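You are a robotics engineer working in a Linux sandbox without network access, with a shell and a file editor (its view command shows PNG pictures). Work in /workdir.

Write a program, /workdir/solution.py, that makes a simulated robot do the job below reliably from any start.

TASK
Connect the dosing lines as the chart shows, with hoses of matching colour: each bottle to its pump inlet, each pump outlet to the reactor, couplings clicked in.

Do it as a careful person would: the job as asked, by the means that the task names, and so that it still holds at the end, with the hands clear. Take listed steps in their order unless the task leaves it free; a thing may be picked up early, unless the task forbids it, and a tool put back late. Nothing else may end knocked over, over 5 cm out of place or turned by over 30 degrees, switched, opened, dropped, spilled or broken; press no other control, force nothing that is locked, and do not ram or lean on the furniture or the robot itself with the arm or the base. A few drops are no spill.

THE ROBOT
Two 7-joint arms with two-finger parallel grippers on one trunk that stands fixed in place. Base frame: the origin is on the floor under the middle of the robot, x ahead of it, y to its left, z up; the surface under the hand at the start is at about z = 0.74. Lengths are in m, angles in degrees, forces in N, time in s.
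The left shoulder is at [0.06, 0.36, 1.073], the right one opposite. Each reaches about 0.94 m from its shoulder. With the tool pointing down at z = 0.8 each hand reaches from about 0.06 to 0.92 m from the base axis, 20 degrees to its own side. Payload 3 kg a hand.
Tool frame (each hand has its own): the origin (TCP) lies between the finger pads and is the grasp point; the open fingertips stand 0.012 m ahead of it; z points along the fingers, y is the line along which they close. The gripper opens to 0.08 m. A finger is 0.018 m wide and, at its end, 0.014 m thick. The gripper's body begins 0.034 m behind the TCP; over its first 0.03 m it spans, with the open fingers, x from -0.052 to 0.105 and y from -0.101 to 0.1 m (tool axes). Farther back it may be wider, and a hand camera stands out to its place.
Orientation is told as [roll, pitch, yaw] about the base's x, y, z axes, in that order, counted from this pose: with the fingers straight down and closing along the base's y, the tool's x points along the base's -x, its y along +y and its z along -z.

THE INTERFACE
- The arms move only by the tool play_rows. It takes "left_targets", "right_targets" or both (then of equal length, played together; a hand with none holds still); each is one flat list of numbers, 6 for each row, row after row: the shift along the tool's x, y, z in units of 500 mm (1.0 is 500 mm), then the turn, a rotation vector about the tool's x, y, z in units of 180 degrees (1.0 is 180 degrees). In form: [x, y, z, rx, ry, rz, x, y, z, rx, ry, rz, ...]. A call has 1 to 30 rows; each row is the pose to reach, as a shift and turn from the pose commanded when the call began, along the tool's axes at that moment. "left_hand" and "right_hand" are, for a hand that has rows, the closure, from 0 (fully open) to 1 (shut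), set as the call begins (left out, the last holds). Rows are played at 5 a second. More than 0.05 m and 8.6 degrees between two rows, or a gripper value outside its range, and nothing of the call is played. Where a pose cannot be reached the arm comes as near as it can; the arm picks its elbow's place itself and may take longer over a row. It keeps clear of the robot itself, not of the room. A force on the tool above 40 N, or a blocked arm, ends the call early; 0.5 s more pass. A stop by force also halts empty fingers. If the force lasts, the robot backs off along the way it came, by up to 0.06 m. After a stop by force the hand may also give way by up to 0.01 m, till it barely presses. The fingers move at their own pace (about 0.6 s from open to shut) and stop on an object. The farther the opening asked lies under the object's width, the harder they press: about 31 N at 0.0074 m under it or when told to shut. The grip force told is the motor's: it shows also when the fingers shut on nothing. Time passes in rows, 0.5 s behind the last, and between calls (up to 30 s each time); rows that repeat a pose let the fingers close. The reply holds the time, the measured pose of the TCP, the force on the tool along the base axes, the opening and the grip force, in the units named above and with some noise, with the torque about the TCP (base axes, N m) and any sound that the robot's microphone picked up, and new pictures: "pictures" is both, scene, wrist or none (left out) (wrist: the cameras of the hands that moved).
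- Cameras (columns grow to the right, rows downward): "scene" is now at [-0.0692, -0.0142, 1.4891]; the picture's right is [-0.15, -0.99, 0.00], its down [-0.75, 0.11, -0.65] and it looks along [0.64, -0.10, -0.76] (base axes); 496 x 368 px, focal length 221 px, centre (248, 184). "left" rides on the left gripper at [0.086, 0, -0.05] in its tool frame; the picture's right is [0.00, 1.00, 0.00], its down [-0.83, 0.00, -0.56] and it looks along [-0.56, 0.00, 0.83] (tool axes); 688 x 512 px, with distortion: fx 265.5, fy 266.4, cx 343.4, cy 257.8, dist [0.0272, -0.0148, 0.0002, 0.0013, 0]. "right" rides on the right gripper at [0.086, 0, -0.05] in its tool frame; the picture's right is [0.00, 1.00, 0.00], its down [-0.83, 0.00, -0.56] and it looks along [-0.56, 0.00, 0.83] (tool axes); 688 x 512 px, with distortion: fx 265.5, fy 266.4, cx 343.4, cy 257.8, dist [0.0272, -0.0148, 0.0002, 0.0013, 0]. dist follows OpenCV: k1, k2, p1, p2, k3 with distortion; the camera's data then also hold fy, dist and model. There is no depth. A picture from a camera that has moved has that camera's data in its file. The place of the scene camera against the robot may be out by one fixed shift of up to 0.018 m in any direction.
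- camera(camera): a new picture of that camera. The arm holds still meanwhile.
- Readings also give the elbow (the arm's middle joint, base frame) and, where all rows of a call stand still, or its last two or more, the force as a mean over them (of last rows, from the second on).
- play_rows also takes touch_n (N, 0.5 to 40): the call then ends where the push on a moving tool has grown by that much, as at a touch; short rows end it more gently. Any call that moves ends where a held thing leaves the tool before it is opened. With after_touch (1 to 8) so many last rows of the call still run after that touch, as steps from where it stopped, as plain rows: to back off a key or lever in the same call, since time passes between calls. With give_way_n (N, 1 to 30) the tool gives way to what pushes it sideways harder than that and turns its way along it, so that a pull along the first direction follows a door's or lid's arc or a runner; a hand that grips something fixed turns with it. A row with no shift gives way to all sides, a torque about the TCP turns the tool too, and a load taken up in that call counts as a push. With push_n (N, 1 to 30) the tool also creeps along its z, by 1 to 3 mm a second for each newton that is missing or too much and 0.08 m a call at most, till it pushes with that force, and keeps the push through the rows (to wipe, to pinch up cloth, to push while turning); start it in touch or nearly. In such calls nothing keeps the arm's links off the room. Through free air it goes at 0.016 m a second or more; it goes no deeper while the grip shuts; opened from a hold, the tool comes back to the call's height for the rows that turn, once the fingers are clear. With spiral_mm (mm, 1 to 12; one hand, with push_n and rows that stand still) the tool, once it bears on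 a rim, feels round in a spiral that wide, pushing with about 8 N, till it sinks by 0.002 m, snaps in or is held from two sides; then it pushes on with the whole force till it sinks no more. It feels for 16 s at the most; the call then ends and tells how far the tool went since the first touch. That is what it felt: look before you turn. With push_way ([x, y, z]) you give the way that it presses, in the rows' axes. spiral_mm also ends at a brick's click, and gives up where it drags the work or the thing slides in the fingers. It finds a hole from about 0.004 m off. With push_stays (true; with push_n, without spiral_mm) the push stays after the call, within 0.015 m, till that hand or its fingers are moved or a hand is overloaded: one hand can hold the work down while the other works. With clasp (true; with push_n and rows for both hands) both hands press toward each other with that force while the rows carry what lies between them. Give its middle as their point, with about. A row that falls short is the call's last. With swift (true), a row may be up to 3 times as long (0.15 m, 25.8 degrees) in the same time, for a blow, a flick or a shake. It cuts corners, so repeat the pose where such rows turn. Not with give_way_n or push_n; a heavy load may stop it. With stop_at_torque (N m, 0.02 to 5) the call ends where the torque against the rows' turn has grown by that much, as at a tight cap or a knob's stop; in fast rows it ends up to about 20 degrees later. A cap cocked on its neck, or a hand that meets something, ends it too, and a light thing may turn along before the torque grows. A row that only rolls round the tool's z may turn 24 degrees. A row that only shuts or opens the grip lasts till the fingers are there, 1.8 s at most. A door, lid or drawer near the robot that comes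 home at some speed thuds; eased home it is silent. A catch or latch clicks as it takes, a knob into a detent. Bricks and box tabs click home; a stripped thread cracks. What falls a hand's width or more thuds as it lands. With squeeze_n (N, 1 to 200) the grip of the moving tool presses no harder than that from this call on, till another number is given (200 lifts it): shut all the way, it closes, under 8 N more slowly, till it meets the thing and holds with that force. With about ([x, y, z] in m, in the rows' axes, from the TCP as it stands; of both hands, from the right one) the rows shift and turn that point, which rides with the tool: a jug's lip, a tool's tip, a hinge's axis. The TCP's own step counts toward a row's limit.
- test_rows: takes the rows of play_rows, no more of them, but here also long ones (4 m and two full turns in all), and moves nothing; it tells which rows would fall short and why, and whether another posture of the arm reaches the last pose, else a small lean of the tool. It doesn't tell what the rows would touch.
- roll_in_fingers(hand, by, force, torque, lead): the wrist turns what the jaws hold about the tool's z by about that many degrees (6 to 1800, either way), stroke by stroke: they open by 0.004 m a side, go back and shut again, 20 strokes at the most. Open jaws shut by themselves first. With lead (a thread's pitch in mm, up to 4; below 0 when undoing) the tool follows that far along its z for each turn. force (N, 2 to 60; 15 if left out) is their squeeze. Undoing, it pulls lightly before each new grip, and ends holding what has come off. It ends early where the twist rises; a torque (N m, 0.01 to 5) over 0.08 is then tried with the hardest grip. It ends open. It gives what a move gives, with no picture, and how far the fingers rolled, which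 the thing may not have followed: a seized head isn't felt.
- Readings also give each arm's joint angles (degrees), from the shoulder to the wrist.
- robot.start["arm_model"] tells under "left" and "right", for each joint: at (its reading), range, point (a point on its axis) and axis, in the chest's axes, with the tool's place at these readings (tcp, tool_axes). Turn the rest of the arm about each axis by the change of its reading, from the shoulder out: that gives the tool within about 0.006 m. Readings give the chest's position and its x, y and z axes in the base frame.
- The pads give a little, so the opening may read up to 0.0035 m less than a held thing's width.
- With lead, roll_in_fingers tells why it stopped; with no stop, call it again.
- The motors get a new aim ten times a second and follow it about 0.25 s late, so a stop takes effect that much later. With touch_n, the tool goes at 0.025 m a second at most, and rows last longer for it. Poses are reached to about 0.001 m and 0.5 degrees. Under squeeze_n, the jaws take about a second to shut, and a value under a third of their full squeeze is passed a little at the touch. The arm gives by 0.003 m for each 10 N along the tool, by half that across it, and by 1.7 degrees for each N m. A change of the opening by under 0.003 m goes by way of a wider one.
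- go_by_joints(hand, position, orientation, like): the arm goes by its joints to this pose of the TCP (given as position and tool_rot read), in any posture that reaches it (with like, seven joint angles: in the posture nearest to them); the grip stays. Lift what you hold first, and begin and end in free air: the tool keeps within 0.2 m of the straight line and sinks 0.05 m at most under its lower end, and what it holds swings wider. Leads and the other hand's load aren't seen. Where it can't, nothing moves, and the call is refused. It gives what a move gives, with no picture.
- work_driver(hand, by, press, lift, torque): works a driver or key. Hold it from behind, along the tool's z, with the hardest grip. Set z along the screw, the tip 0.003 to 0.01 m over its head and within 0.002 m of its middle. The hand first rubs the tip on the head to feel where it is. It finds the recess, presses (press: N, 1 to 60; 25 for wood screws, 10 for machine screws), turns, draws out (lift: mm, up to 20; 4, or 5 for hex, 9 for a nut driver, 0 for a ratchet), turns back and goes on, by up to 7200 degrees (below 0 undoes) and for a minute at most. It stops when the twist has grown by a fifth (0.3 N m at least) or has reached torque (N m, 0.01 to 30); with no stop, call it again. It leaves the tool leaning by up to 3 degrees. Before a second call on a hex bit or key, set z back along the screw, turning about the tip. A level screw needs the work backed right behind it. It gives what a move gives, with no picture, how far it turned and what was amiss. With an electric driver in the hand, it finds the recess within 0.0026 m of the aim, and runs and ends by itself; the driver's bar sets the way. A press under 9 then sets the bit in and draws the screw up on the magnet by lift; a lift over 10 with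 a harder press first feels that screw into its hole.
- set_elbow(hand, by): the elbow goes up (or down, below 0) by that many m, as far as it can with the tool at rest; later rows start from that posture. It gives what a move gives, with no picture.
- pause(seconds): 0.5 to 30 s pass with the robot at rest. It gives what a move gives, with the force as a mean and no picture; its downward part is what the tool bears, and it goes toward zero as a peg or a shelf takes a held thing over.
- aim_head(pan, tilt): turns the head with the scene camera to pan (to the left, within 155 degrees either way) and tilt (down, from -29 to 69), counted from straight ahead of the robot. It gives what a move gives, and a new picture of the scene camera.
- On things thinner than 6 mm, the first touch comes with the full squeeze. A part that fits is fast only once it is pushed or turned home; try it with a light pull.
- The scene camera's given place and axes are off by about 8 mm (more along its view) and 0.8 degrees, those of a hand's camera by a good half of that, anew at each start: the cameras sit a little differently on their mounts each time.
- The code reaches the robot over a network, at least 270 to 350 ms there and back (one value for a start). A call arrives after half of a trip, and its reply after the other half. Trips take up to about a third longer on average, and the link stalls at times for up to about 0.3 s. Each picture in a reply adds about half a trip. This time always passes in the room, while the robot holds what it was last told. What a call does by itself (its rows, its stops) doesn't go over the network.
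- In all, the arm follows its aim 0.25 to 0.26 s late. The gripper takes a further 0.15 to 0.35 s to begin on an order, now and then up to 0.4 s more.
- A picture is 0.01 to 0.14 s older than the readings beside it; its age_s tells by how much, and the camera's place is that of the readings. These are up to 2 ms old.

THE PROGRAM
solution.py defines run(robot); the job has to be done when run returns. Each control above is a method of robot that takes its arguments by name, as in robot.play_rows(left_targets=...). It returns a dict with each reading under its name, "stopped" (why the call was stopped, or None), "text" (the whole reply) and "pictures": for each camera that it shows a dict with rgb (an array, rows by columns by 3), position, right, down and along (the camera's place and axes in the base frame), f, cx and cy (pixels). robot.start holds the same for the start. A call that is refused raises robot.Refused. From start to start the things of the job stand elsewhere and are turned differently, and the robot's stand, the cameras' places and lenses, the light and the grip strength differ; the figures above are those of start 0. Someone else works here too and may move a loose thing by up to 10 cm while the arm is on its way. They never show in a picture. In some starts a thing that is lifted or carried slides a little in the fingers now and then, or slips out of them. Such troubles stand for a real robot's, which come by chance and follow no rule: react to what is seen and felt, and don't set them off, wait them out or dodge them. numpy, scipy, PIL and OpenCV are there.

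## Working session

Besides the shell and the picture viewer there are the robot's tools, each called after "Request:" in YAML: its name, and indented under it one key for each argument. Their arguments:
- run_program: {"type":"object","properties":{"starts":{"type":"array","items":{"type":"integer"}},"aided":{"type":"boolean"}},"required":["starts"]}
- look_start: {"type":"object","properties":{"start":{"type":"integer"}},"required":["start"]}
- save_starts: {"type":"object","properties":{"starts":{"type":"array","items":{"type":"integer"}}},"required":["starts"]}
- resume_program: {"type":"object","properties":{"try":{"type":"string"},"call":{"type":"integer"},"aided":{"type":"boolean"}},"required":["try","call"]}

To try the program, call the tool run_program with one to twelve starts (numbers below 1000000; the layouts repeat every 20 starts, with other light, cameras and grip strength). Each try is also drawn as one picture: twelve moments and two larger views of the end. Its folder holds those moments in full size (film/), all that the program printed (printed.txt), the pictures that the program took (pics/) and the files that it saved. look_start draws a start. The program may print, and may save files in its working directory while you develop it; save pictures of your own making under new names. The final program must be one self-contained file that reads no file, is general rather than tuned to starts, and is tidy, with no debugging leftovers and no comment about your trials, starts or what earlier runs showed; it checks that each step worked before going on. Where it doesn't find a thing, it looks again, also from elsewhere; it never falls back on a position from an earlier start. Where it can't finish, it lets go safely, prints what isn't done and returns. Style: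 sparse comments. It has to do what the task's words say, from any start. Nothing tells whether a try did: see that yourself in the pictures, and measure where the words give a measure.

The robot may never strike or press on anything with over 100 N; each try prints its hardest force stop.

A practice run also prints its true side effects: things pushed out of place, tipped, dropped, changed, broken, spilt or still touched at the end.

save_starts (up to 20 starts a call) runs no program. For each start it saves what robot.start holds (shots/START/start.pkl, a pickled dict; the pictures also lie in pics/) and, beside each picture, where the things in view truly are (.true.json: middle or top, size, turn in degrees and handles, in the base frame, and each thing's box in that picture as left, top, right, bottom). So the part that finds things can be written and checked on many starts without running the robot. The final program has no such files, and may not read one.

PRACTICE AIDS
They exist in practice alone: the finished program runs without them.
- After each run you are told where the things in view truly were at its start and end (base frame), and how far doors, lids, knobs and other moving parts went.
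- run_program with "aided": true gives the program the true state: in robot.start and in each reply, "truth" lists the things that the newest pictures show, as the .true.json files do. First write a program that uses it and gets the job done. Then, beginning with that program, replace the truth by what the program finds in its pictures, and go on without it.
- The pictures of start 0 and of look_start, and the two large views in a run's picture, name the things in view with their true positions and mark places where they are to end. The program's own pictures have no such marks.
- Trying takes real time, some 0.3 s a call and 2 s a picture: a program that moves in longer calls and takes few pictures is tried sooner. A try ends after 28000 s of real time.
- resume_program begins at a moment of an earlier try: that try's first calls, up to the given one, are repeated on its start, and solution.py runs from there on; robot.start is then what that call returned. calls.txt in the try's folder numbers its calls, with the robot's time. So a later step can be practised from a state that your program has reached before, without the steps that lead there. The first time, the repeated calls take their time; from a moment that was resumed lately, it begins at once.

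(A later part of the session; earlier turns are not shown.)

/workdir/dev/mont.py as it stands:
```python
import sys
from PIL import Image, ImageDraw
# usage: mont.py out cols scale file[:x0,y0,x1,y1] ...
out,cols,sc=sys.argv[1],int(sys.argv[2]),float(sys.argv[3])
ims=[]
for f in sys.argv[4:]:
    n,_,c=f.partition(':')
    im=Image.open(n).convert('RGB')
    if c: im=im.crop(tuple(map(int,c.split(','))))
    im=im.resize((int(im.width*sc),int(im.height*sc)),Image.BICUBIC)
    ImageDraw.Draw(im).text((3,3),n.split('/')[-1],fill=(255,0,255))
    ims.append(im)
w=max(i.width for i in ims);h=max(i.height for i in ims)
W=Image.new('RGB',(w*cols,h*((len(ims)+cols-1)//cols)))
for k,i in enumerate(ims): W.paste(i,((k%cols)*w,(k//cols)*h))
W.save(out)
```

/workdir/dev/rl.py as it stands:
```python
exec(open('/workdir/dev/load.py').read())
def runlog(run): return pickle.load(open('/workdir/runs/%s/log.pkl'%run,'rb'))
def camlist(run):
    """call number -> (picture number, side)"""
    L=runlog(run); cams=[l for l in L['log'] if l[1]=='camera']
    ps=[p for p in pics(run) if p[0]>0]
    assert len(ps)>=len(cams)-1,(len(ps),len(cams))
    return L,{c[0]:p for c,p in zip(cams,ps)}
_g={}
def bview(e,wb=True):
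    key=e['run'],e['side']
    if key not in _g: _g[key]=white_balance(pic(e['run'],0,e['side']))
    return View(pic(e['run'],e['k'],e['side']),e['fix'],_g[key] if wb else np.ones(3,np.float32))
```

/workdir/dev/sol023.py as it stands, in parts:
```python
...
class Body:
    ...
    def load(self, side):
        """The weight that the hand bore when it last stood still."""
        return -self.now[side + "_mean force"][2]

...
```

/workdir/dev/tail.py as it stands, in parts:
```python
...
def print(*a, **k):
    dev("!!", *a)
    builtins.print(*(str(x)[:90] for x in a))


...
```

Request:
run_program:
  starts: [0,1,2,3,4,5,7,10,15,16,17,18]
  aided: true

```text
start 0: the program ran to its end; ended at 849 s after 409 calls; force stops 0; side effects: none; picture: runs/025_start0/film.png
truly, at the start (base frame, m): red hose middle [0.404, 0.118, 0.75]; red coupling middle [0.411, 0.297, 0.754], turned 132.0 degrees; red coupling middle [0.396, -0.062, 0.754], turned 130.0 degrees; yellow hose middle [0.451, 0.116, 0.75]; yellow coupling middle [0.458, 0.295, 0.754], turned 132.0 degrees; yellow coupling middle [0.443, -0.064, 0.754], turned 130.0 degrees; blue hose middle [0.498, 0.114, 0.75]; blue coupling middle [0.505, 0.294, 0.754], turned 132.0 degrees; blue coupling middle [0.49, -0.066, 0.754], turned 130.0 degrees; yellow hose middle [0.402, -0.371, 0.75]; yellow coupling middle [0.407, -0.191, 0.754], turned 133.0 degrees; yellow coupling middle [0.396, -0.551, 0.754], turned 131.0 degrees; blue hose middle [0.449, -0.372, 0.75]; blue coupling middle [0.454, -0.192, 0.754], turned 133.0 degrees; blue coupling middle [0.443, -0.552, 0.754], turned 131.0 degrees; red hose middle [0.496, -0.374, 0.75]
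truly, at the end (base frame, m): red hose middle [0.642, -0.03, 0.95]; red coupling middle [0.644, 0.028, 0.86], turned -97.0 degrees; red coupling middle [0.595, -0.093, 0.859], turned -140.0 degrees; yellow hose middle [0.698, -0.03, 0.951]; yellow coupling middle [0.705, 0.029, 0.86], turned -106.0 degrees; yellow coupling middle [0.649, -0.092, 0.859], turned -140.0 degrees; blue hose middle [0.667, -0.015, 0.939]; blue coupling middle [0.581, 0.027, 0.86], turned -100.0 degrees; blue coupling middle [0.703, -0.091, 0.859], turned -146.0 degrees; yellow hose middle [0.65, -0.202, 0.954]; yellow coupling middle [0.651, -0.182, 0.859], turned 19.0 degrees; yellow coupling middle [0.648, -0.259, 0.859], turned -114.0 degrees; blue hose middle [0.711, -0.257, 0.883]; blue coupling middle [0.705, -0.181, 0.859], turned -24.0 degrees; blue coupling middle [0.62, -0.309, 0.859], turned -74.0 degrees; red hose middle [0.649, -0.246, 0.951]
a held thing left the tool
a held thing left the tool
a held thing left the tool
DONE [2, 2, 2, 2, 2, 2]

start 1: the program ran to its end; ended at 861 s after 423 calls; force stops 0; side effects: none; picture: runs/025_start1/film.png
truly, at the start (base frame, m): red hose middle [0.288, 0.284, 0.75]; red coupling middle [0.286, 0.464, 0.754], turned 135.0 degrees; red coupling middle [0.29, 0.104, 0.754], turned 133.0 degrees; yellow hose middle [0.335, 0.285, 0.75]; yellow coupling middle [0.333, 0.465, 0.754], turned 135.0 degrees; yellow coupling middle [0.337, 0.105, 0.754], turned 133.0 degrees; blue hose middle [0.382, 0.285, 0.75]; blue coupling middle [0.38, 0.465, 0.754], turned 135.0 degrees; blue coupling middle [0.384, 0.105, 0.754], turned 133.0 degrees; yellow hose middle [0.309, -0.218, 0.75]; yellow coupling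 middle [0.307, -0.038, 0.754], turned 135.0 degrees; yellow coupling middle [0.31, -0.398, 0.754], turned 133.0 degrees; blue hose middle [0.356, -0.217, 0.75]; blue coupling middle [0.357, -0.397, 0.754], turned 133.0 degrees; red hose middle [0.403, -0.217, 0.75]; red coupling middle [0.401, -0.037, 0.754], turned 135.0 degrees
truly, at the end (base frame, m): red hose middle [0.553, 0.102, 0.937]; red coupling middle [0.539, 0.179, 0.86], turned -90.0 degrees; red coupling middle [0.489, 0.059, 0.859], turned -148.0 degrees; yellow hose middle [0.596, 0.093, 0.94]; yellow coupling middle [0.601, 0.18, 0.86], turned -92.0 degrees; yellow coupling middle [0.544, 0.059, 0.859], turned -154.0 degrees; blue hose middle [0.58, 0.137, 0.904]; blue coupling middle [0.477, 0.179, 0.86], turned -93.0 degrees; blue coupling middle [0.598, 0.06, 0.859], turned -152.0 degrees; yellow hose middle [0.535, -0.058, 0.956]; yellow coupling middle [0.541, -0.109, 0.859], turned -53.0 degrees; blue hose middle [0.55, -0.076, 0.948]; blue coupling middle [0.598, -0.03, 0.859], turned -41.0 degrees; blue coupling middle [0.512, -0.158, 0.859], turned -88.0 degrees; red hose middle [0.535, -0.103, 0.952]; red coupling middle [0.49, -0.031, 0.859], turned -46.0 degrees
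a held thing left the tool
a held thing left the tool
a held thing left the tool
DONE [2, 2, 2, 2, 2, 2]

start 2: the program ran to its end; ended at 972 s after 466 calls; force stops 0; side effects: none; picture: runs/025_start2/film.png
truly, at the start (base frame, m): red hose middle [0.297, 0.215, 0.75]; red coupling middle [0.303, 0.395, 0.754], turned 133.0 degrees; red coupling middle [0.29, 0.036, 0.754], turned 130.0 degrees; yellow hose middle [0.344, 0.214, 0.75]; yellow coupling middle [0.35, 0.394, 0.754], turned 133.0 degrees; yellow coupling middle [0.337, 0.034, 0.754], turned 130.0 degrees; blue hose middle [0.391, 0.212, 0.75]; blue coupling middle [0.397, 0.392, 0.754], turned 133.0 degrees; blue coupling middle [0.384, 0.032, 0.754], turned 130.0 degrees; yellow hose middle [0.297, -0.249, 0.75]; yellow coupling middle [0.299, -0.069, 0.754], turned 134.0 degrees; yellow coupling middle [0.294, -0.429, 0.754], turned 131.0 degrees; blue hose middle [0.344, -0.249, 0.75]; blue coupling middle [0.346, -0.069, 0.754], turned 134.0 degrees; blue coupling middle [0.341, -0.429, 0.754], turned 131.0 degrees; red hose middle [0.391, -0.25, 0.75]
truly, at the end (base frame, m): red hose middle [0.551, -0.136, 0.951]; red coupling middle [0.497, -0.079, 0.859], turned -15.0 degrees; red coupling middle [0.576, -0.205, 0.859], turned -77.0 degrees; yellow hose middle [0.583, -0.116, 0.947]; yellow coupling middle [0.551, -0.078, 0.859], turned -14.0 degrees; yellow coupling middle [0.548, -0.156, 0.859], turned -35.0 degrees; blue hose middle [0.589, 0.09, 0.91]; blue coupling middle [0.486, 0.132, 0.861], turned -101.0 degrees; blue coupling middle [0.605, 0.011, 0.859], turned -152.0 degrees; yellow hose middle [0.608, 0.056, 0.946]; yellow coupling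 middle [0.61, 0.132, 0.86], turned -88.0 degrees; yellow coupling middle [0.551, 0.011, 0.859], turned -127.0 degrees; blue hose middle [0.56, -0.131, 0.95]; blue coupling middle [0.605, -0.079, 0.859], turned -38.0 degrees; blue coupling middle [0.519, -0.205, 0.859], turned -89.0 degrees; red hose middle [0.539, 0.064, 0.952]
the left hand has lost its coupling
a held thing left the tool
the left hand has lost its coupling
DONE [2, 2, 2, 2, 2, 2]

start 3: the program ran to its end; ended at 1097 s after 554 calls; force stops 0; side effects: none; picture: runs/025_start3/film.png
truly, at the start (base frame, m): red hose middle [0.305, 0.247, 0.75]; red coupling middle [0.308, 0.427, 0.754], turned 134.0 degrees; red coupling middle [0.302, 0.066, 0.754], turned 131.0 degrees; yellow hose middle [0.352, 0.246, 0.75]; yellow coupling middle [0.355, 0.426, 0.754], turned 134.0 degrees; yellow coupling middle [0.349, 0.066, 0.754], turned 131.0 degrees; blue hose middle [0.399, 0.245, 0.75]; blue coupling middle [0.402, 0.425, 0.754], turned 134.0 degrees; blue coupling middle [0.396, 0.065, 0.754], turned 131.0 degrees; yellow hose middle [0.294, -0.229, 0.75]; yellow coupling middle [0.284, -0.049, 0.754], turned 138.0 degrees; yellow coupling middle [0.304, -0.409, 0.754], turned 135.0 degrees; blue hose middle [0.341, -0.226, 0.75]; blue coupling middle [0.331, -0.046, 0.754], turned 138.0 degrees; blue coupling middle [0.35, -0.406, 0.754], turned 135.0 degrees; red hose middle [0.388, -0.224, 0.75]
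truly, at the end (base frame, m): red hose middle [0.524, 0.112, 0.954]; red coupling middle [0.537, 0.173, 0.86], turned -118.0 degrees; red coupling middle [0.489, 0.052, 0.859], turned -123.0 degrees; yellow hose middle [0.623, 0.089, 0.896]; yellow coupling middle [0.543, 0.053, 0.859], turned 15.0 degrees; yellow coupling middle [0.599, 0.174, 0.86], turned 120.0 degrees; blue hose middle [0.558, -0.085, 0.949]; blue coupling middle [0.598, -0.036, 0.859], turned -39.0 degrees; blue coupling middle [0.514, -0.165, 0.859], turned -93.0 degrees; yellow hose middle [0.546, -0.067, 0.957]; yellow coupling middle [0.544, -0.037, 0.859], turned -40.0 degrees; yellow coupling middle [0.541, -0.115, 0.859], turned -50.0 degrees; blue hose middle [0.457, -0.058, 0.807]; blue coupling middle [0.409, -0.02, 0.752], turned -86.0 degrees; blue coupling middle [0.433, -0.189, 0.75], turned -45.0 degrees; red hose middle [0.544, -0.103, 0.948]
a held thing left the tool
no hose found that can be gripped
no hose found that can be gripped
no hose found that can be gripped
no hose found that can be gripped
no hose found that can be gripped
no hose found that can be gripped
no hose found that can be gripped
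the left hand has lost its coupling
the left hand fell short
the right hand fell short
stopped in row 9 (left hand): the held thing left the tool; the commanded pose is now the 
the fingers missed the hose
a held thing left the tool
DONE [2, 0, 2, 2, 2, 2]

start 4: the program ran to its end; ended at 905 s after 425 calls; force stops 0; side effects: none; picture: runs/025_start4/film.png
truly, at the start (base frame, m): red hose middle [0.293, 0.249, 0.75]; red coupling middle [0.296, 0.429, 0.754], turned 133.0 degrees; red coupling middle [0.289, 0.069, 0.754], turned 131.0 degrees; yellow hose middle [0.34, 0.248, 0.75]; yellow coupling middle [0.343, 0.428, 0.754], turned 133.0 degrees; yellow coupling middle [0.336, 0.068, 0.754], turned 131.0 degrees; blue hose middle [0.387, 0.247, 0.75]; blue coupling middle [0.39, 0.427, 0.754], turned 133.0 degrees; blue coupling middle [0.383, 0.067, 0.754], turned 131.0 degrees; yellow hose middle [0.303, -0.205, 0.75]; yellow coupling middle [0.303, -0.025, 0.754], turned 135.0 degrees; yellow coupling middle [0.303, -0.385, 0.754], turned 132.0 degrees; blue hose middle [0.35, -0.205, 0.75]; blue coupling middle [0.35, -0.025, 0.754], turned 135.0 degrees; blue coupling middle [0.35, -0.385, 0.754], turned 132.0 degrees; red hose middle [0.397, -0.205, 0.75]
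truly, at the end (base frame, m): red hose middle [0.53, -0.127, 0.953]; red coupling middle [0.485, -0.059, 0.859], turned -40.0 degrees; red coupling middle [0.562, -0.187, 0.859], turned -78.0 degrees; yellow hose middle [0.598, 0.077, 0.946]; yellow coupling middle [0.6, 0.15, 0.86], turned -108.0 degrees; yellow coupling middle [0.54, 0.03, 0.859], turned -128.0 degrees; blue hose middle [0.571, 0.101, 0.921]; blue coupling middle [0.476, 0.151, 0.86], turned -100.0 degrees; blue coupling middle [0.594, 0.03, 0.859], turned -114.0 degrees; yellow hose middle [0.531, -0.084, 0.955]; yellow coupling middle [0.539, -0.059, 0.859], turned -16.0 degrees; yellow coupling middle [0.534, -0.137, 0.859], turned -50.0 degrees; blue hose middle [0.542, -0.105, 0.949]; blue coupling middle [0.593, -0.06, 0.859], turned -42.0 degrees; blue coupling middle [0.505, -0.186, 0.859], turned -92.0 degrees; red hose middle [0.541, 0.065, 0.94]
a held thing left the tool
a held thing left the tool
a held thing left the tool
DONE [2, 2, 2, 2, 2, 2]

start 5: the program ran to its end; ended at 966 s after 516 calls; force stops 0; side effects: none; picture: runs/025_start5/film.png
truly, at the start (base frame, m): red hose middle [0.298, 0.207, 0.75]; red coupling middle [0.304, 0.387, 0.754], turned 133.0 degrees; red coupling middle [0.292, 0.027, 0.754], turned 130.0 degrees; yellow hose middle [0.345, 0.205, 0.75]; yellow coupling middle [0.351, 0.385, 0.754], turned 133.0 degrees; yellow coupling middle [0.339, 0.026, 0.754], turned 130.0 degrees; blue hose middle [0.392, 0.204, 0.75]; blue coupling middle [0.398, 0.384, 0.754], turned 133.0 degrees; blue coupling middle [0.386, 0.024, 0.754], turned 130.0 degrees; yellow hose middle [0.3, -0.287, 0.75]; yellow coupling middle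 [0.297, -0.107, 0.754], turned 136.0 degrees; yellow coupling middle [0.303, -0.467, 0.754], turned 133.0 degrees; blue hose middle [0.347, -0.286, 0.75]; blue coupling middle [0.344, -0.106, 0.754], turned 136.0 degrees; blue coupling middle [0.35, -0.466, 0.754], turned 133.0 degrees; red hose middle [0.394, -0.286, 0.75]
truly, at the end (base frame, m): red hose middle [0.44, 0.043, 0.819]; red coupling middle [0.416, 0.155, 0.763], turned -109.0 degrees; red coupling middle [0.407, 0.037, 0.755], turned -83.0 degrees; yellow hose middle [0.55, -0.102, 0.952]; yellow coupling middle [0.539, -0.075, 0.859], turned -33.0 degrees; yellow coupling middle [0.535, -0.153, 0.86], turned -47.0 degrees; blue hose middle [0.571, 0.089, 0.919]; blue coupling middle [0.473, 0.135, 0.86], turned -102.0 degrees; blue coupling middle [0.593, 0.015, 0.859], turned -151.0 degrees; yellow hose middle [0.587, 0.078, 0.951]; yellow coupling middle [0.597, 0.135, 0.86], turned -117.0 degrees; yellow coupling middle [0.539, 0.015, 0.859], turned -136.0 degrees; blue hose middle [0.432, -0.019, 0.793]; blue coupling middle [0.405, -0.062, 0.752], turned 90.0 degrees; blue coupling middle [0.426, -0.126, 0.758], turned -63.0 degrees; red hose middle [0.525, 0.062, 0.951]
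a held thing left the tool
no hose found that can be gripped
no hose found that can be gripped
no hose found that can be gripped
no hose found that can be gripped
no hose found that can be gripped
no hose found that can be gripped
no hose found that can be gripped
the right hand has lost its coupling
a held thing left the tool
no hose found that can be gripped
no hose found that can be gripped
no hose found that can be gripped
no hose found that can be gripped
no hose found that can be gripped
no hose found that can be gripped
no hose found that can be gripped
DONE [2, 0, 2, 2, 2, 0]

start 7: the program ran to its end; ended at 946 s after 431 calls; force stops 0; side effects: none; picture: runs/025_start7/film.png
truly, at the start (base frame, m): red hose middle [0.297, 0.059, 0.75]; red coupling middle [0.302, 0.239, 0.754], turned 133.0 degrees; red coupling middle [0.292, -0.121, 0.754], turned 131.0 degrees; yellow hose middle [0.344, 0.058, 0.75]; yellow coupling middle [0.349, 0.238, 0.754], turned 133.0 degrees; yellow coupling middle [0.339, -0.122, 0.754], turned 131.0 degrees; blue hose middle [0.391, 0.057, 0.75]; blue coupling middle [0.396, 0.237, 0.754], turned 133.0 degrees; blue coupling middle [0.386, -0.123, 0.754], turned 131.0 degrees; yellow hose middle [0.289, -0.398, 0.75]; yellow coupling middle [0.282, -0.218, 0.754], turned 137.0 degrees; yellow coupling middle [0.296, -0.578, 0.754], turned 135.0 degrees; blue hose middle [0.336, -0.396, 0.75]; blue coupling middle [0.329, -0.217, 0.754], turned 137.0 degrees; blue coupling middle [0.343, -0.576, 0.754], turned 135.0 degrees; red hose middle [0.383, -0.395, 0.75]
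truly, at the end (base frame, m): red hose middle [0.557, -0.304, 0.938]; red coupling middle [0.482, -0.248, 0.859], turned -18.0 degrees; red coupling middle [0.562, -0.375, 0.859], turned -81.0 degrees; yellow hose middle [0.585, -0.097, 0.951]; yellow coupling middle [0.593, -0.037, 0.86], turned -100.0 degrees; yellow coupling middle [0.535, -0.158, 0.859], turned -142.0 degrees; blue hose middle [0.568, -0.083, 0.921]; blue coupling middle [0.469, -0.038, 0.86], turned -100.0 degrees; blue coupling middle [0.59, -0.158, 0.859], turned -149.0 degrees; yellow hose middle [0.478, -0.299, 0.914]; yellow coupling middle [0.533, -0.325, 0.859], turned -6.0 degrees; blue hose middle [0.596, -0.324, 0.879]; blue coupling middle [0.59, -0.248, 0.859], turned -23.0 degrees; blue coupling middle [0.504, -0.375, 0.859], turned -68.0 degrees; red hose middle [0.515, -0.109, 0.954]; red coupling middle [0.531, -0.038, 0.86], turned -85.0 degrees
a held thing left the tool
a held thing left the tool
a held thing left the tool
DONE [2, 2, 2, 2, 2, 2]

start 10: the program ran to its end; ended at 925 s after 441 calls; force stops 0; side effects: none; picture: runs/025_start10/film.png
truly, at the start (base frame, m): red hose middle [0.301, 0.095, 0.75]; red coupling middle [0.295, 0.274, 0.754], turned 137.0 degrees; red coupling middle [0.308, -0.085, 0.754], turned 134.0 degrees; yellow hose middle [0.348, 0.096, 0.75]; yellow coupling middle [0.342, 0.276, 0.754], turned 137.0 degrees; yellow coupling middle [0.355, -0.084, 0.754], turned 134.0 degrees; blue hose middle [0.395, 0.098, 0.75]; blue coupling middle [0.389, 0.278, 0.754], turned 137.0 degrees; blue coupling middle [0.402, -0.082, 0.754], turned 134.0 degrees; yellow hose middle [0.303, -0.355, 0.75]; yellow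 coupling middle [0.303, -0.175, 0.754], turned 135.0 degrees; yellow coupling middle [0.303, -0.535, 0.754], turned 132.0 degrees; blue hose middle [0.35, -0.355, 0.75]; blue coupling middle [0.35, -0.175, 0.754], turned 135.0 degrees; blue coupling middle [0.35, -0.535, 0.754], turned 132.0 degrees; red hose middle [0.397, -0.355, 0.75]
truly, at the end (base frame, m): red hose middle [0.538, -0.045, 0.944]; red coupling middle [0.542, 0.041, 0.86], turned -88.0 degrees; red coupling middle [0.491, -0.079, 0.859], turned -117.0 degrees; yellow hose middle [0.606, -0.02, 0.944]; yellow coupling middle [0.604, 0.04, 0.86], turned -90.0 degrees; yellow coupling middle [0.545, -0.08, 0.859], turned -140.0 degrees; blue hose middle [0.58, -0.003, 0.91]; blue coupling middle [0.48, 0.042, 0.86], turned -99.0 degrees; blue coupling middle [0.599, -0.08, 0.859], turned -114.0 degrees; yellow hose middle [0.539, -0.193, 0.955]; yellow coupling middle [0.541, -0.247, 0.859], turned -54.0 degrees; blue hose middle [0.547, -0.215, 0.948]; blue coupling middle [0.598, -0.17, 0.859], turned -22.0 degrees; blue coupling middle [0.511, -0.296, 0.859], turned -81.0 degrees; red hose middle [0.537, -0.235, 0.952]; red coupling middle [0.49, -0.169, 0.859], turned -29.0 degrees
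a held thing left the tool
the left hand fell short
the right hand fell short
a held thing left the tool
a held thing left the tool
DONE [2, 2, 2, 2, 2, 2]

start 15: the program ran to its end; ended at 840 s after 406 calls; force stops 0; side effects: none; picture: runs/025_start15/film.png
truly, at the start (base frame, m): red hose middle [0.343, 0.202, 0.75]; red coupling middle [0.347, 0.382, 0.754], turned 133.0 degrees; red coupling middle [0.339, 0.022, 0.754], turned 131.0 degrees; yellow hose middle [0.39, 0.201, 0.75]; yellow coupling middle [0.394, 0.381, 0.754], turned 133.0 degrees; yellow coupling middle [0.386, 0.021, 0.754], turned 131.0 degrees; blue hose middle [0.437, 0.2, 0.75]; blue coupling middle [0.441, 0.38, 0.754], turned 133.0 degrees; blue coupling middle [0.433, 0.02, 0.754], turned 131.0 degrees; yellow hose middle [0.353, -0.255, 0.75]; yellow coupling middle [0.353, -0.075, 0.754], turned 135.0 degrees; yellow coupling middle [0.353, -0.435, 0.754], turned 132.0 degrees; blue hose middle [0.4, -0.255, 0.75]; blue coupling middle [0.4, -0.075, 0.754], turned 135.0 degrees; blue coupling middle [0.4, -0.435, 0.754], turned 132.0 degrees; red hose middle [0.447, -0.255, 0.75]
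truly, at the end (base frame, m): red hose middle [0.592, -0.134, 0.95]; red coupling middle [0.614, -0.202, 0.859], turned -81.0 degrees; yellow hose middle [0.628, 0.079, 0.954]; yellow coupling middle [0.647, 0.135, 0.86], turned -100.0 degrees; yellow coupling middle [0.589, 0.015, 0.859], turned -142.0 degrees; blue hose middle [0.601, -0.13, 0.95]; blue coupling middle [0.643, -0.075, 0.859], turned -40.0 degrees; blue coupling middle [0.557, -0.202, 0.859], turned -88.0 degrees; yellow hose middle [0.62, -0.116, 0.947]; yellow coupling middle [0.589, -0.075, 0.859], turned -19.0 degrees; yellow coupling middle [0.585, -0.152, 0.859], turned -38.0 degrees; blue hose middle [0.593, 0.067, 0.947]; blue coupling middle [0.523, 0.135, 0.86], turned -91.0 degrees; blue coupling middle [0.643, 0.015, 0.859], turned -137.0 degrees; red hose middle [0.569, 0.059, 0.952]; red coupling middle [0.585, 0.135, 0.86], turned -94.0 degrees
a held thing left the tool
a held thing left the tool
a held thing left the tool
DONE [2, 2, 2, 2, 2, 2]

start 16: the program ran to its end; ended at 874 s after 423 calls; force stops 0; side effects: none; picture: runs/025_start16/film.png
truly, at the start (base frame, m): red hose middle [0.341, 0.165, 0.75]; red coupling middle [0.349, 0.345, 0.754], turned 132.0 degrees; red coupling middle [0.332, -0.015, 0.754], turned 130.0 degrees; yellow hose middle [0.388, 0.163, 0.75]; yellow coupling middle [0.396, 0.343, 0.754], turned 132.0 degrees; yellow coupling middle [0.379, -0.017, 0.754], turned 130.0 degrees; blue hose middle [0.434, 0.161, 0.75]; blue coupling middle [0.443, 0.341, 0.754], turned 132.0 degrees; blue coupling middle [0.426, -0.019, 0.754], turned 130.0 degrees; yellow hose middle [0.348, -0.29, 0.75]; yellow coupling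 middle [0.349, -0.11, 0.754], turned 135.0 degrees; yellow coupling middle [0.348, -0.47, 0.754], turned 132.0 degrees; blue hose middle [0.395, -0.29, 0.75]; blue coupling middle [0.396, -0.11, 0.754], turned 135.0 degrees; blue coupling middle [0.395, -0.47, 0.754], turned 132.0 degrees; red hose middle [0.442, -0.29, 0.75]
truly, at the end (base frame, m): red hose middle [0.584, -0.209, 0.952]; red coupling middle [0.536, -0.144, 0.859], turned -28.0 degrees; red coupling middle [0.617, -0.27, 0.859], turned -77.0 degrees; yellow hose middle [0.633, 0.011, 0.952]; yellow coupling middle [0.645, 0.067, 0.86], turned -105.0 degrees; yellow coupling middle [0.588, -0.054, 0.859], turned -137.0 degrees; blue hose middle [0.595, -0.189, 0.948]; blue coupling middle [0.644, -0.142, 0.859], turned -40.0 degrees; blue coupling middle [0.559, -0.271, 0.859], turned -88.0 degrees; yellow hose middle [0.585, -0.168, 0.955]; yellow coupling middle [0.59, -0.143, 0.859], turned -37.0 degrees; yellow coupling middle [0.587, -0.221, 0.859], turned -50.0 degrees; blue hose middle [0.597, -0.001, 0.943]; blue coupling middle [0.521, 0.066, 0.86], turned -89.0 degrees; blue coupling middle [0.642, -0.053, 0.859], turned -139.0 degrees; red hose middle [0.57, -0.012, 0.951]
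a held thing left the tool
a held thing left the tool
a held thing left the tool
DONE [2, 2, 2, 2, 2, 2]

start 17: the program ran to its end; ended at 984 s after 460 calls; force stops 0; side effects: none; picture: runs/025_start17/film.png
truly, at the start (base frame, m): red hose middle [0.396, 0.186, 0.75]; red coupling middle [0.398, 0.366, 0.754], turned 134.0 degrees; red coupling middle [0.394, 0.006, 0.754], turned 132.0 degrees; yellow hose middle [0.443, 0.185, 0.75]; yellow coupling middle [0.445, 0.365, 0.754], turned 134.0 degrees; yellow coupling middle [0.441, 0.005, 0.754], turned 132.0 degrees; blue hose middle [0.49, 0.185, 0.75]; blue coupling middle [0.492, 0.365, 0.754], turned 134.0 degrees; blue coupling middle [0.488, 0.005, 0.754], turned 132.0 degrees; yellow hose middle [0.387, -0.289, 0.75]; yellow coupling middle [0.39, -0.109, 0.754], turned 134.0 degrees; yellow coupling middle [0.383, -0.469, 0.754], turned 131.0 degrees; blue hose middle [0.434, -0.29, 0.75]; blue coupling middle [0.437, -0.11, 0.754], turned 134.0 degrees; blue coupling middle [0.43, -0.47, 0.754], turned 131.0 degrees; red hose middle [0.481, -0.291, 0.75]
truly, at the end (base frame, m): red hose middle [0.618, -0.18, 0.952]; red coupling middle [0.585, -0.125, 0.859], turned -22.0 degrees; red coupling middle [0.664, -0.251, 0.859], turned -60.0 degrees; yellow hose middle [0.644, -0.163, 0.954]; yellow coupling middle [0.639, -0.125, 0.859], turned -25.0 degrees; yellow coupling middle [0.636, -0.202, 0.859], turned -21.0 degrees; blue hose middle [0.652, -0.183, 0.947]; blue coupling middle [0.693, -0.125, 0.859], turned -75.0 degrees; blue coupling middle [0.607, -0.251, 0.859], turned -6.0 degrees; yellow hose middle [0.684, 0.006, 0.948]; yellow coupling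 middle [0.697, 0.086, 0.86], turned -85.0 degrees; yellow coupling middle [0.639, -0.035, 0.859], turned -127.0 degrees; blue hose middle [0.634, 0.011, 0.948]; blue coupling middle [0.573, 0.085, 0.86], turned -84.0 degrees; blue coupling middle [0.693, -0.035, 0.859], turned -138.0 degrees; red hose middle [0.625, 0.006, 0.95]
a held thing left the tool
the right hand has lost its coupling
a held thing left the tool
DONE [2, 2, 2, 2, 2, 2]

start 18: the program ran to its end; ended at 899 s after 409 calls; force stops 0; side effects: none; picture: runs/025_start18/film.png
truly, at the start (base frame, m): red hose middle [0.345, 0.259, 0.75]; red coupling middle [0.339, 0.439, 0.754], turned 137.0 degrees; red coupling middle [0.35, 0.079, 0.754], turned 134.0 degrees; yellow hose middle [0.392, 0.261, 0.75]; yellow coupling middle [0.386, 0.441, 0.754], turned 137.0 degrees; yellow coupling middle [0.397, 0.081, 0.754], turned 134.0 degrees; blue hose middle [0.439, 0.262, 0.75]; blue coupling middle [0.433, 0.442, 0.754], turned 137.0 degrees; blue coupling middle [0.444, 0.082, 0.754], turned 134.0 degrees; yellow hose middle [0.353, -0.205, 0.75]; yellow coupling middle [0.353, -0.025, 0.754], turned 135.0 degrees; yellow coupling middle [0.353, -0.385, 0.754], turned 132.0 degrees; blue hose middle [0.4, -0.205, 0.75]; blue coupling middle [0.4, -0.025, 0.754], turned 135.0 degrees; blue coupling middle [0.4, -0.385, 0.754], turned 132.0 degrees; red hose middle [0.447, -0.205, 0.75]
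truly, at the end (base frame, m): red hose middle [0.579, -0.095, 0.952]; red coupling middle [0.613, -0.152, 0.859], turned -77.0 degrees; yellow hose middle [0.65, 0.118, 0.943]; yellow coupling middle [0.647, 0.185, 0.86], turned -101.0 degrees; yellow coupling middle [0.589, 0.065, 0.859], turned -166.0 degrees; blue hose middle [0.624, 0.139, 0.913]; blue coupling middle [0.523, 0.185, 0.86], turned -103.0 degrees; blue coupling middle [0.643, 0.065, 0.859], turned -159.0 degrees; yellow hose middle [0.582, -0.047, 0.954]; yellow coupling middle [0.589, -0.025, 0.859], turned -51.0 degrees; yellow coupling middle [0.585, -0.102, 0.859], turned -50.0 degrees; blue hose middle [0.651, -0.104, 0.89]; blue coupling middle [0.643, -0.025, 0.86], turned -26.0 degrees; blue coupling middle [0.556, -0.151, 0.859], turned -95.0 degrees; red hose middle [0.576, 0.109, 0.95]; red coupling middle [0.585, 0.185, 0.86], turned -96.0 degrees
a held thing left the tool
a held thing left the tool
a held thing left the tool
DONE [2, 2, 2, 2, 2, 2]
```

```bash
cd /workdir && cat dev/show.py; grep -n -E "FAULT|!!|pick #|LINE" runs/025_start3/dev.txt | cut -c1-230 | head -60; python3 - <<'EOF'
import pickle
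L=pickle.load(open('/workdir/runs/025_start2/log.pkl','rb'))
last=None
for n,c,w,now,st in L['log']:
    t=[(x['name'],x['centre'],x.get('tilt')) for x in now['truth'] if abs(x['centre'][0]-0.486)<0.01 and abs(x['centre'][1]-0.132)<0.01]
    if t and t!=last: print(n,w,t); last=t
EOF
```

```text
import sys,subprocess
exec(open('/workdir/dev/rl.py').read())
# usage: show.py cols scale run:n,n,n ...
fs=[]
for a in sys.argv[3:]:
    run,ns=a.split(':'); L,cam=camlist(run)
    for n in ns.split(','):
        k,side=cam[int(n)]; fs.append('/workdir/runs/%s/pics/%03d_%s.png'%(run,k,side))
subprocess.run(['python3','/workdir/dev/mont.py','/workdir/dev/a.png',sys.argv[1],sys.argv[2]]+fs)
15:LINE blue line on the right of the pump {'left': 160, 'right': 95} wall 05:55:47
19:    pick #24 [([0.331, -0.045], 36), ([0.407, 0.432], 78), ([0.395, 0.054], 78), ([0.358, -0.412], 77), ([0.33, -0.039], 77), ([0.393, 0.062], 36)] ('left', array([0.4001, 0.3411, 0.757 ]), 0.06, 0, 0, 3, array([ 21., -34.,  -1
73:LINE blue line on the left of the pump {'right': 160, 'left': 95} wall 06:00:21
76:    pick #80 [([0.331, -0.045], 36), ([0.356, -0.411], 77), ([0.33, -0.038], 77)] ('left', array([ 0.335 , -0.1309,  0.757 ]), 0.06, 0, 0, 7, array([ 29., -10.,  20., 122.,   4.,  67., -40.]))
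100:FAULT raised right
103:!! a held thing left the tool
106:    pick #109 [] None
109:    pick #113 [([0.407, -0.02], 24)] None
112:    pick #117 [] None
113:!! no hose found that can be gripped
116:    pick #121 [([0.401, -0.022], 14)] None
119:    pick #125 [([0.401, -0.023], 14), ([0.407, -0.019], 24)] None
122:    pick #129 [] None
123:!! no hose found that can be gripped
126:    pick #133 [] None
129:    pick #137 [([0.406, -0.021], 24)] None
132:    pick #141 [] None
133:!! no hose found that can be gripped
136:    pick #145 [] None
139:    pick #149 [([0.406, -0.018], 23)] None
142:    pick #153 [] None
143:!! no hose found that can be gripped
146:    pick #157 [] None
149:    pick #161 [([0.401, -0.021], 14), ([0.407, -0.02], 24)] None
152:    pick #165 [] None
153:!! no hose found that can be gripped
156:    pick #169 [] None
159:    pick #173 [([0.407, -0.019], 24)] None
162:    pick #177 [] None
163:!! no hose found that can be gripped
166:    pick #181 [([0.401, -0.021], 14)] None
169:    pick #185 [([0.405, -0.022], 25)] None
172:    pick #189 [] None
173:!! no hose found that can be gripped
176:LINE yellow line on the right of the pump {'left': 140, 'right': 55} wall 06:04:44
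179:    pick #195 [([0.287, -0.123], 19), ([0.358, 0.432], 78), ([0.348, 0.055], 78), ([0.31, -0.415], 78), ([0.282, -0.038], 78), ([0.348, 0.063], 36)] ('left', array([ 0.288 , -0.1294,  0.757 ]), 0.06, 0, 0, 8, array([ 29., -12.
234:LINE yellow line on the left of the pump {'right': 165, 'left': 95} wall 06:10:06
237:    pick #252 [([0.359, 0.432], 78), ([0.348, 0.054], 78), ([0.348, 0.064], 35)] ('right', array([0.3535, 0.3406, 0.757 ]), 0.06, 0, 0, 174, array([  21.,   34.,   55.,   79.,  -28.,   81., -193.]))
284:FAULT after_inner left
290:!! the left hand has lost its coupling
322:!! the left hand fell short
327:!! the right hand fell short
332:!! stopped in row 9 (left hand): the held thing left the tool; the commanded pose is now the measured one
336:    pick #343 [([0.343, 0.15], 71), ([0.172, -0.131], 71), ([0.34, 0.159], 76), ([0.175, -0.141], 76)] ('right', array([ 0.2347, -0.0781,  0.757 ]), 0.06, 0, 0, -23, array([ 35., -35.,   3., 145.,   2.,  70., -35.]))
344:!! the fingers missed the hose
348:    pick #356 [([0.342, 0.15], 70), ([0.176, -0.128], 70), ([0.177, -0.143], 30), ([0.339, 0.159], 34)] ('left', array([0.3357, 0.0804, 0.757 ]), 0.045, 0, 0, -40, array([  32.,  -30.,    2.,  141.,    1.,   68., -101.]))
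405:LINE red line on the right of the pump {'left': 145, 'right': 95} wall 06:23:34
408:    pick #415 [([0.313, 0.433], 77), ([0.301, 0.058], 77), ([0.378, -0.043], 37), ([0.303, 0.064], 35), ([0.403, -0.409], 77), ([0.378, -0.036], 77)] ('right', array([ 0.393 , -0.3172,  0.757 ]), 0.06, 0, 0, -3, array([ 22., -
460:LINE red line on the left of the pump {'right': 140, 'left': 95} wall 06:27:45
463:    pick #469 [([0.311, 0.432], 77), ([0.3, 0.058], 77), ([0.302, 0.065], 35)] ('right', array([0.303 , 0.1509, 0.757 ]), 0.06, 0, 0, -5, array([ 30.,  -9.,  22., 121.,   3.,  67., -40.]))
487:FAULT raised left
490:!! a held thing left the tool
493:    pick #498 [([0.402, 0.356], 68), ([0.397, 0.003], 49)] ('left', array([0.4311, 0.2856, 0.757 ]), 0.045, 0, 0, 7, array([ 22., -28.,   4., 140.,   2.,  68., -63.]))
109 ['push_in'] [('blue coupling', [0.485, 0.13, 0.881], 6)]
110 ['press', 'push_in'] [('blue coupling', [0.486, 0.133, 0.861], 5)]
112 ['leave', 'plug'] [('blue coupling', [0.486, 0.132, 0.861], 2)]
162 ['leave'] [('blue coupling', [0.486, 0.131, 0.861], 2)]
195 ['let_go', 'hand_over'] [('blue coupling', [0.486, 0.132, 0.861], 2)]
201 ['go'] [('blue coupling', [0.486, 0.132, 0.861], 1)]
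457 ['push_in'] [('blue coupling', [0.486, 0.132, 0.861], 0)]
```

```bash
cd /workdir && grep -n -E "^  #(10[5-9]|11[0-2]) |held #10" runs/025_start2/dev.txt | cut -c1-260; python3 - <<'EOF'
import pickle
L=pickle.load(open('/workdir/runs/025_start2/log.pkl','rb'))
for n,c,w,now,st in L['log']:
    if n in (1,5,109,110,111,112): print(n,[(x['name'],x['centre'],x.get('tilt')) for x in now['truth'] if 'hose' not in x['name'] and x['centre'][2]>0.76][:12])
print([l[3] for l in L['log'] if l[0]==110][0].keys())
EOF
python3 dev/show.py 3 0.75 025_start3:108,109,112,113,116,117; grep -E "pick #" runs/025_start5/dev.txt | cut -c1-120 | sed -n '3,6p;27,31p'
```

```text
100:    held #100 right s 0.0237 out 0.0081 slant 44.4 err [ 0.7 -0.3 -1.3] true tilt 1 q [0.55] seen 0.0080 44.6
105:  #105 213.0 leave r [ 0.552 -0.012  0.919] q[ 93  34 -50 120 131   5 -98] F[0 0 0] g0.0317   
106:  #106 216.0 leave r [ 0.516 -0.073  1.122] q[ 94 -27 -55 134 128   2 -94] F[0 0 0] g0.0317   
107:  #107 217.8 plug l [0.483 0.161 0.925] q[  80    0  -63  147   73   41 -130] F[0 0 1] g0.0154   
108:    held #108 left s 0.0270 out 0.0099 slant 42.9 err [-0.8  1.5 -2.2] true tilt 7 q [0.67] seen 0.0104 42.7
109:  #109 220.6 push_in l [0.484 0.141 0.9  ] q[  81   10  -62  144   84   47 -134] F[0 0 0] g0.0154   
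110:  #110 228.7 push_in/press l [0.486 0.144 0.879] q[  76   16  -58  143   88   53 -138] F[0 0 2] g0.0154 snap SANK [[0.0008, 0.0029, -0.0122]]
111:  #111 230.5 push_in/press l [0.486 0.144 0.879] q[  75   16  -58  143   88   54 -139] F[-1 -2 17] g0.0154   
112:  #112 233.1 plug/leave l [0.486 0.144 0.879] q[  75   16  -58  143   88   54 -139] F[0 0 0] g0.0321   
1 []
5 []
109 [('blue coupling', [0.485, 0.13, 0.881], 6), ('blue coupling', [0.605, 0.011, 0.859], 1)]
110 [('blue coupling', [0.486, 0.133, 0.861], 5), ('blue coupling', [0.605, 0.011, 0.859], 1)]
111 [('blue coupling', [0.486, 0.133, 0.861], 5), ('blue coupling', [0.605, 0.011, 0.859], 1)]
112 [('blue coupling', [0.486, 0.132, 0.861], 2), ('blue coupling', [0.605, 0.011, 0.859], 1)]
dict_keys(['stopped', 'clock', 'left_position', 'left_tool_rot', 'left_contact_force', 'left_moment', 'left_finger_gap', 'left_grasp_force', 'left_joint angles', 'left_elbow', 'right_position', 'right_tool_rot', 'right_contact_force', 'right_moment', 'right_finger_gap', 'right_grasp_force', 'right_joint angles', 'right_elbow', 'chest position', 'chest axes', 'head pan, tilt', 'truth', "right joints allow a turn about the tool's z of", 'left_mean force', 'right_mean force', "left joints allow a turn about the tool's z of", 'taken', 'stopped in row 19 (left hand)', 'the right tool went since the first touch', 'heard', 'stopped in row 5 (right hand)', 'the left tool went since the first touch', 'stopped in row 5 (left hand)'])
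    pick #108 [([0.405, -0.072], 28)] None
    pick #112 [([0.406, -0.07], 28), ([0.406, -0.061], 21)] None
    pick #116 [] None
    pick #120 [([0.405, -0.07], 28)] None
    pick #401 [([0.31, 0.394], 77), ([0.29, 0.02], 77), ([0.293, 0.027], 36)] ('right', array([0.294 , 0.1128, 0.757 ]),
    pick #430 [] None
    pick #434 [([0.407, 0.041], 29), ([0.407, 0.048], 15)] None
    pick #438 [] None
    pick #442 [] None
```

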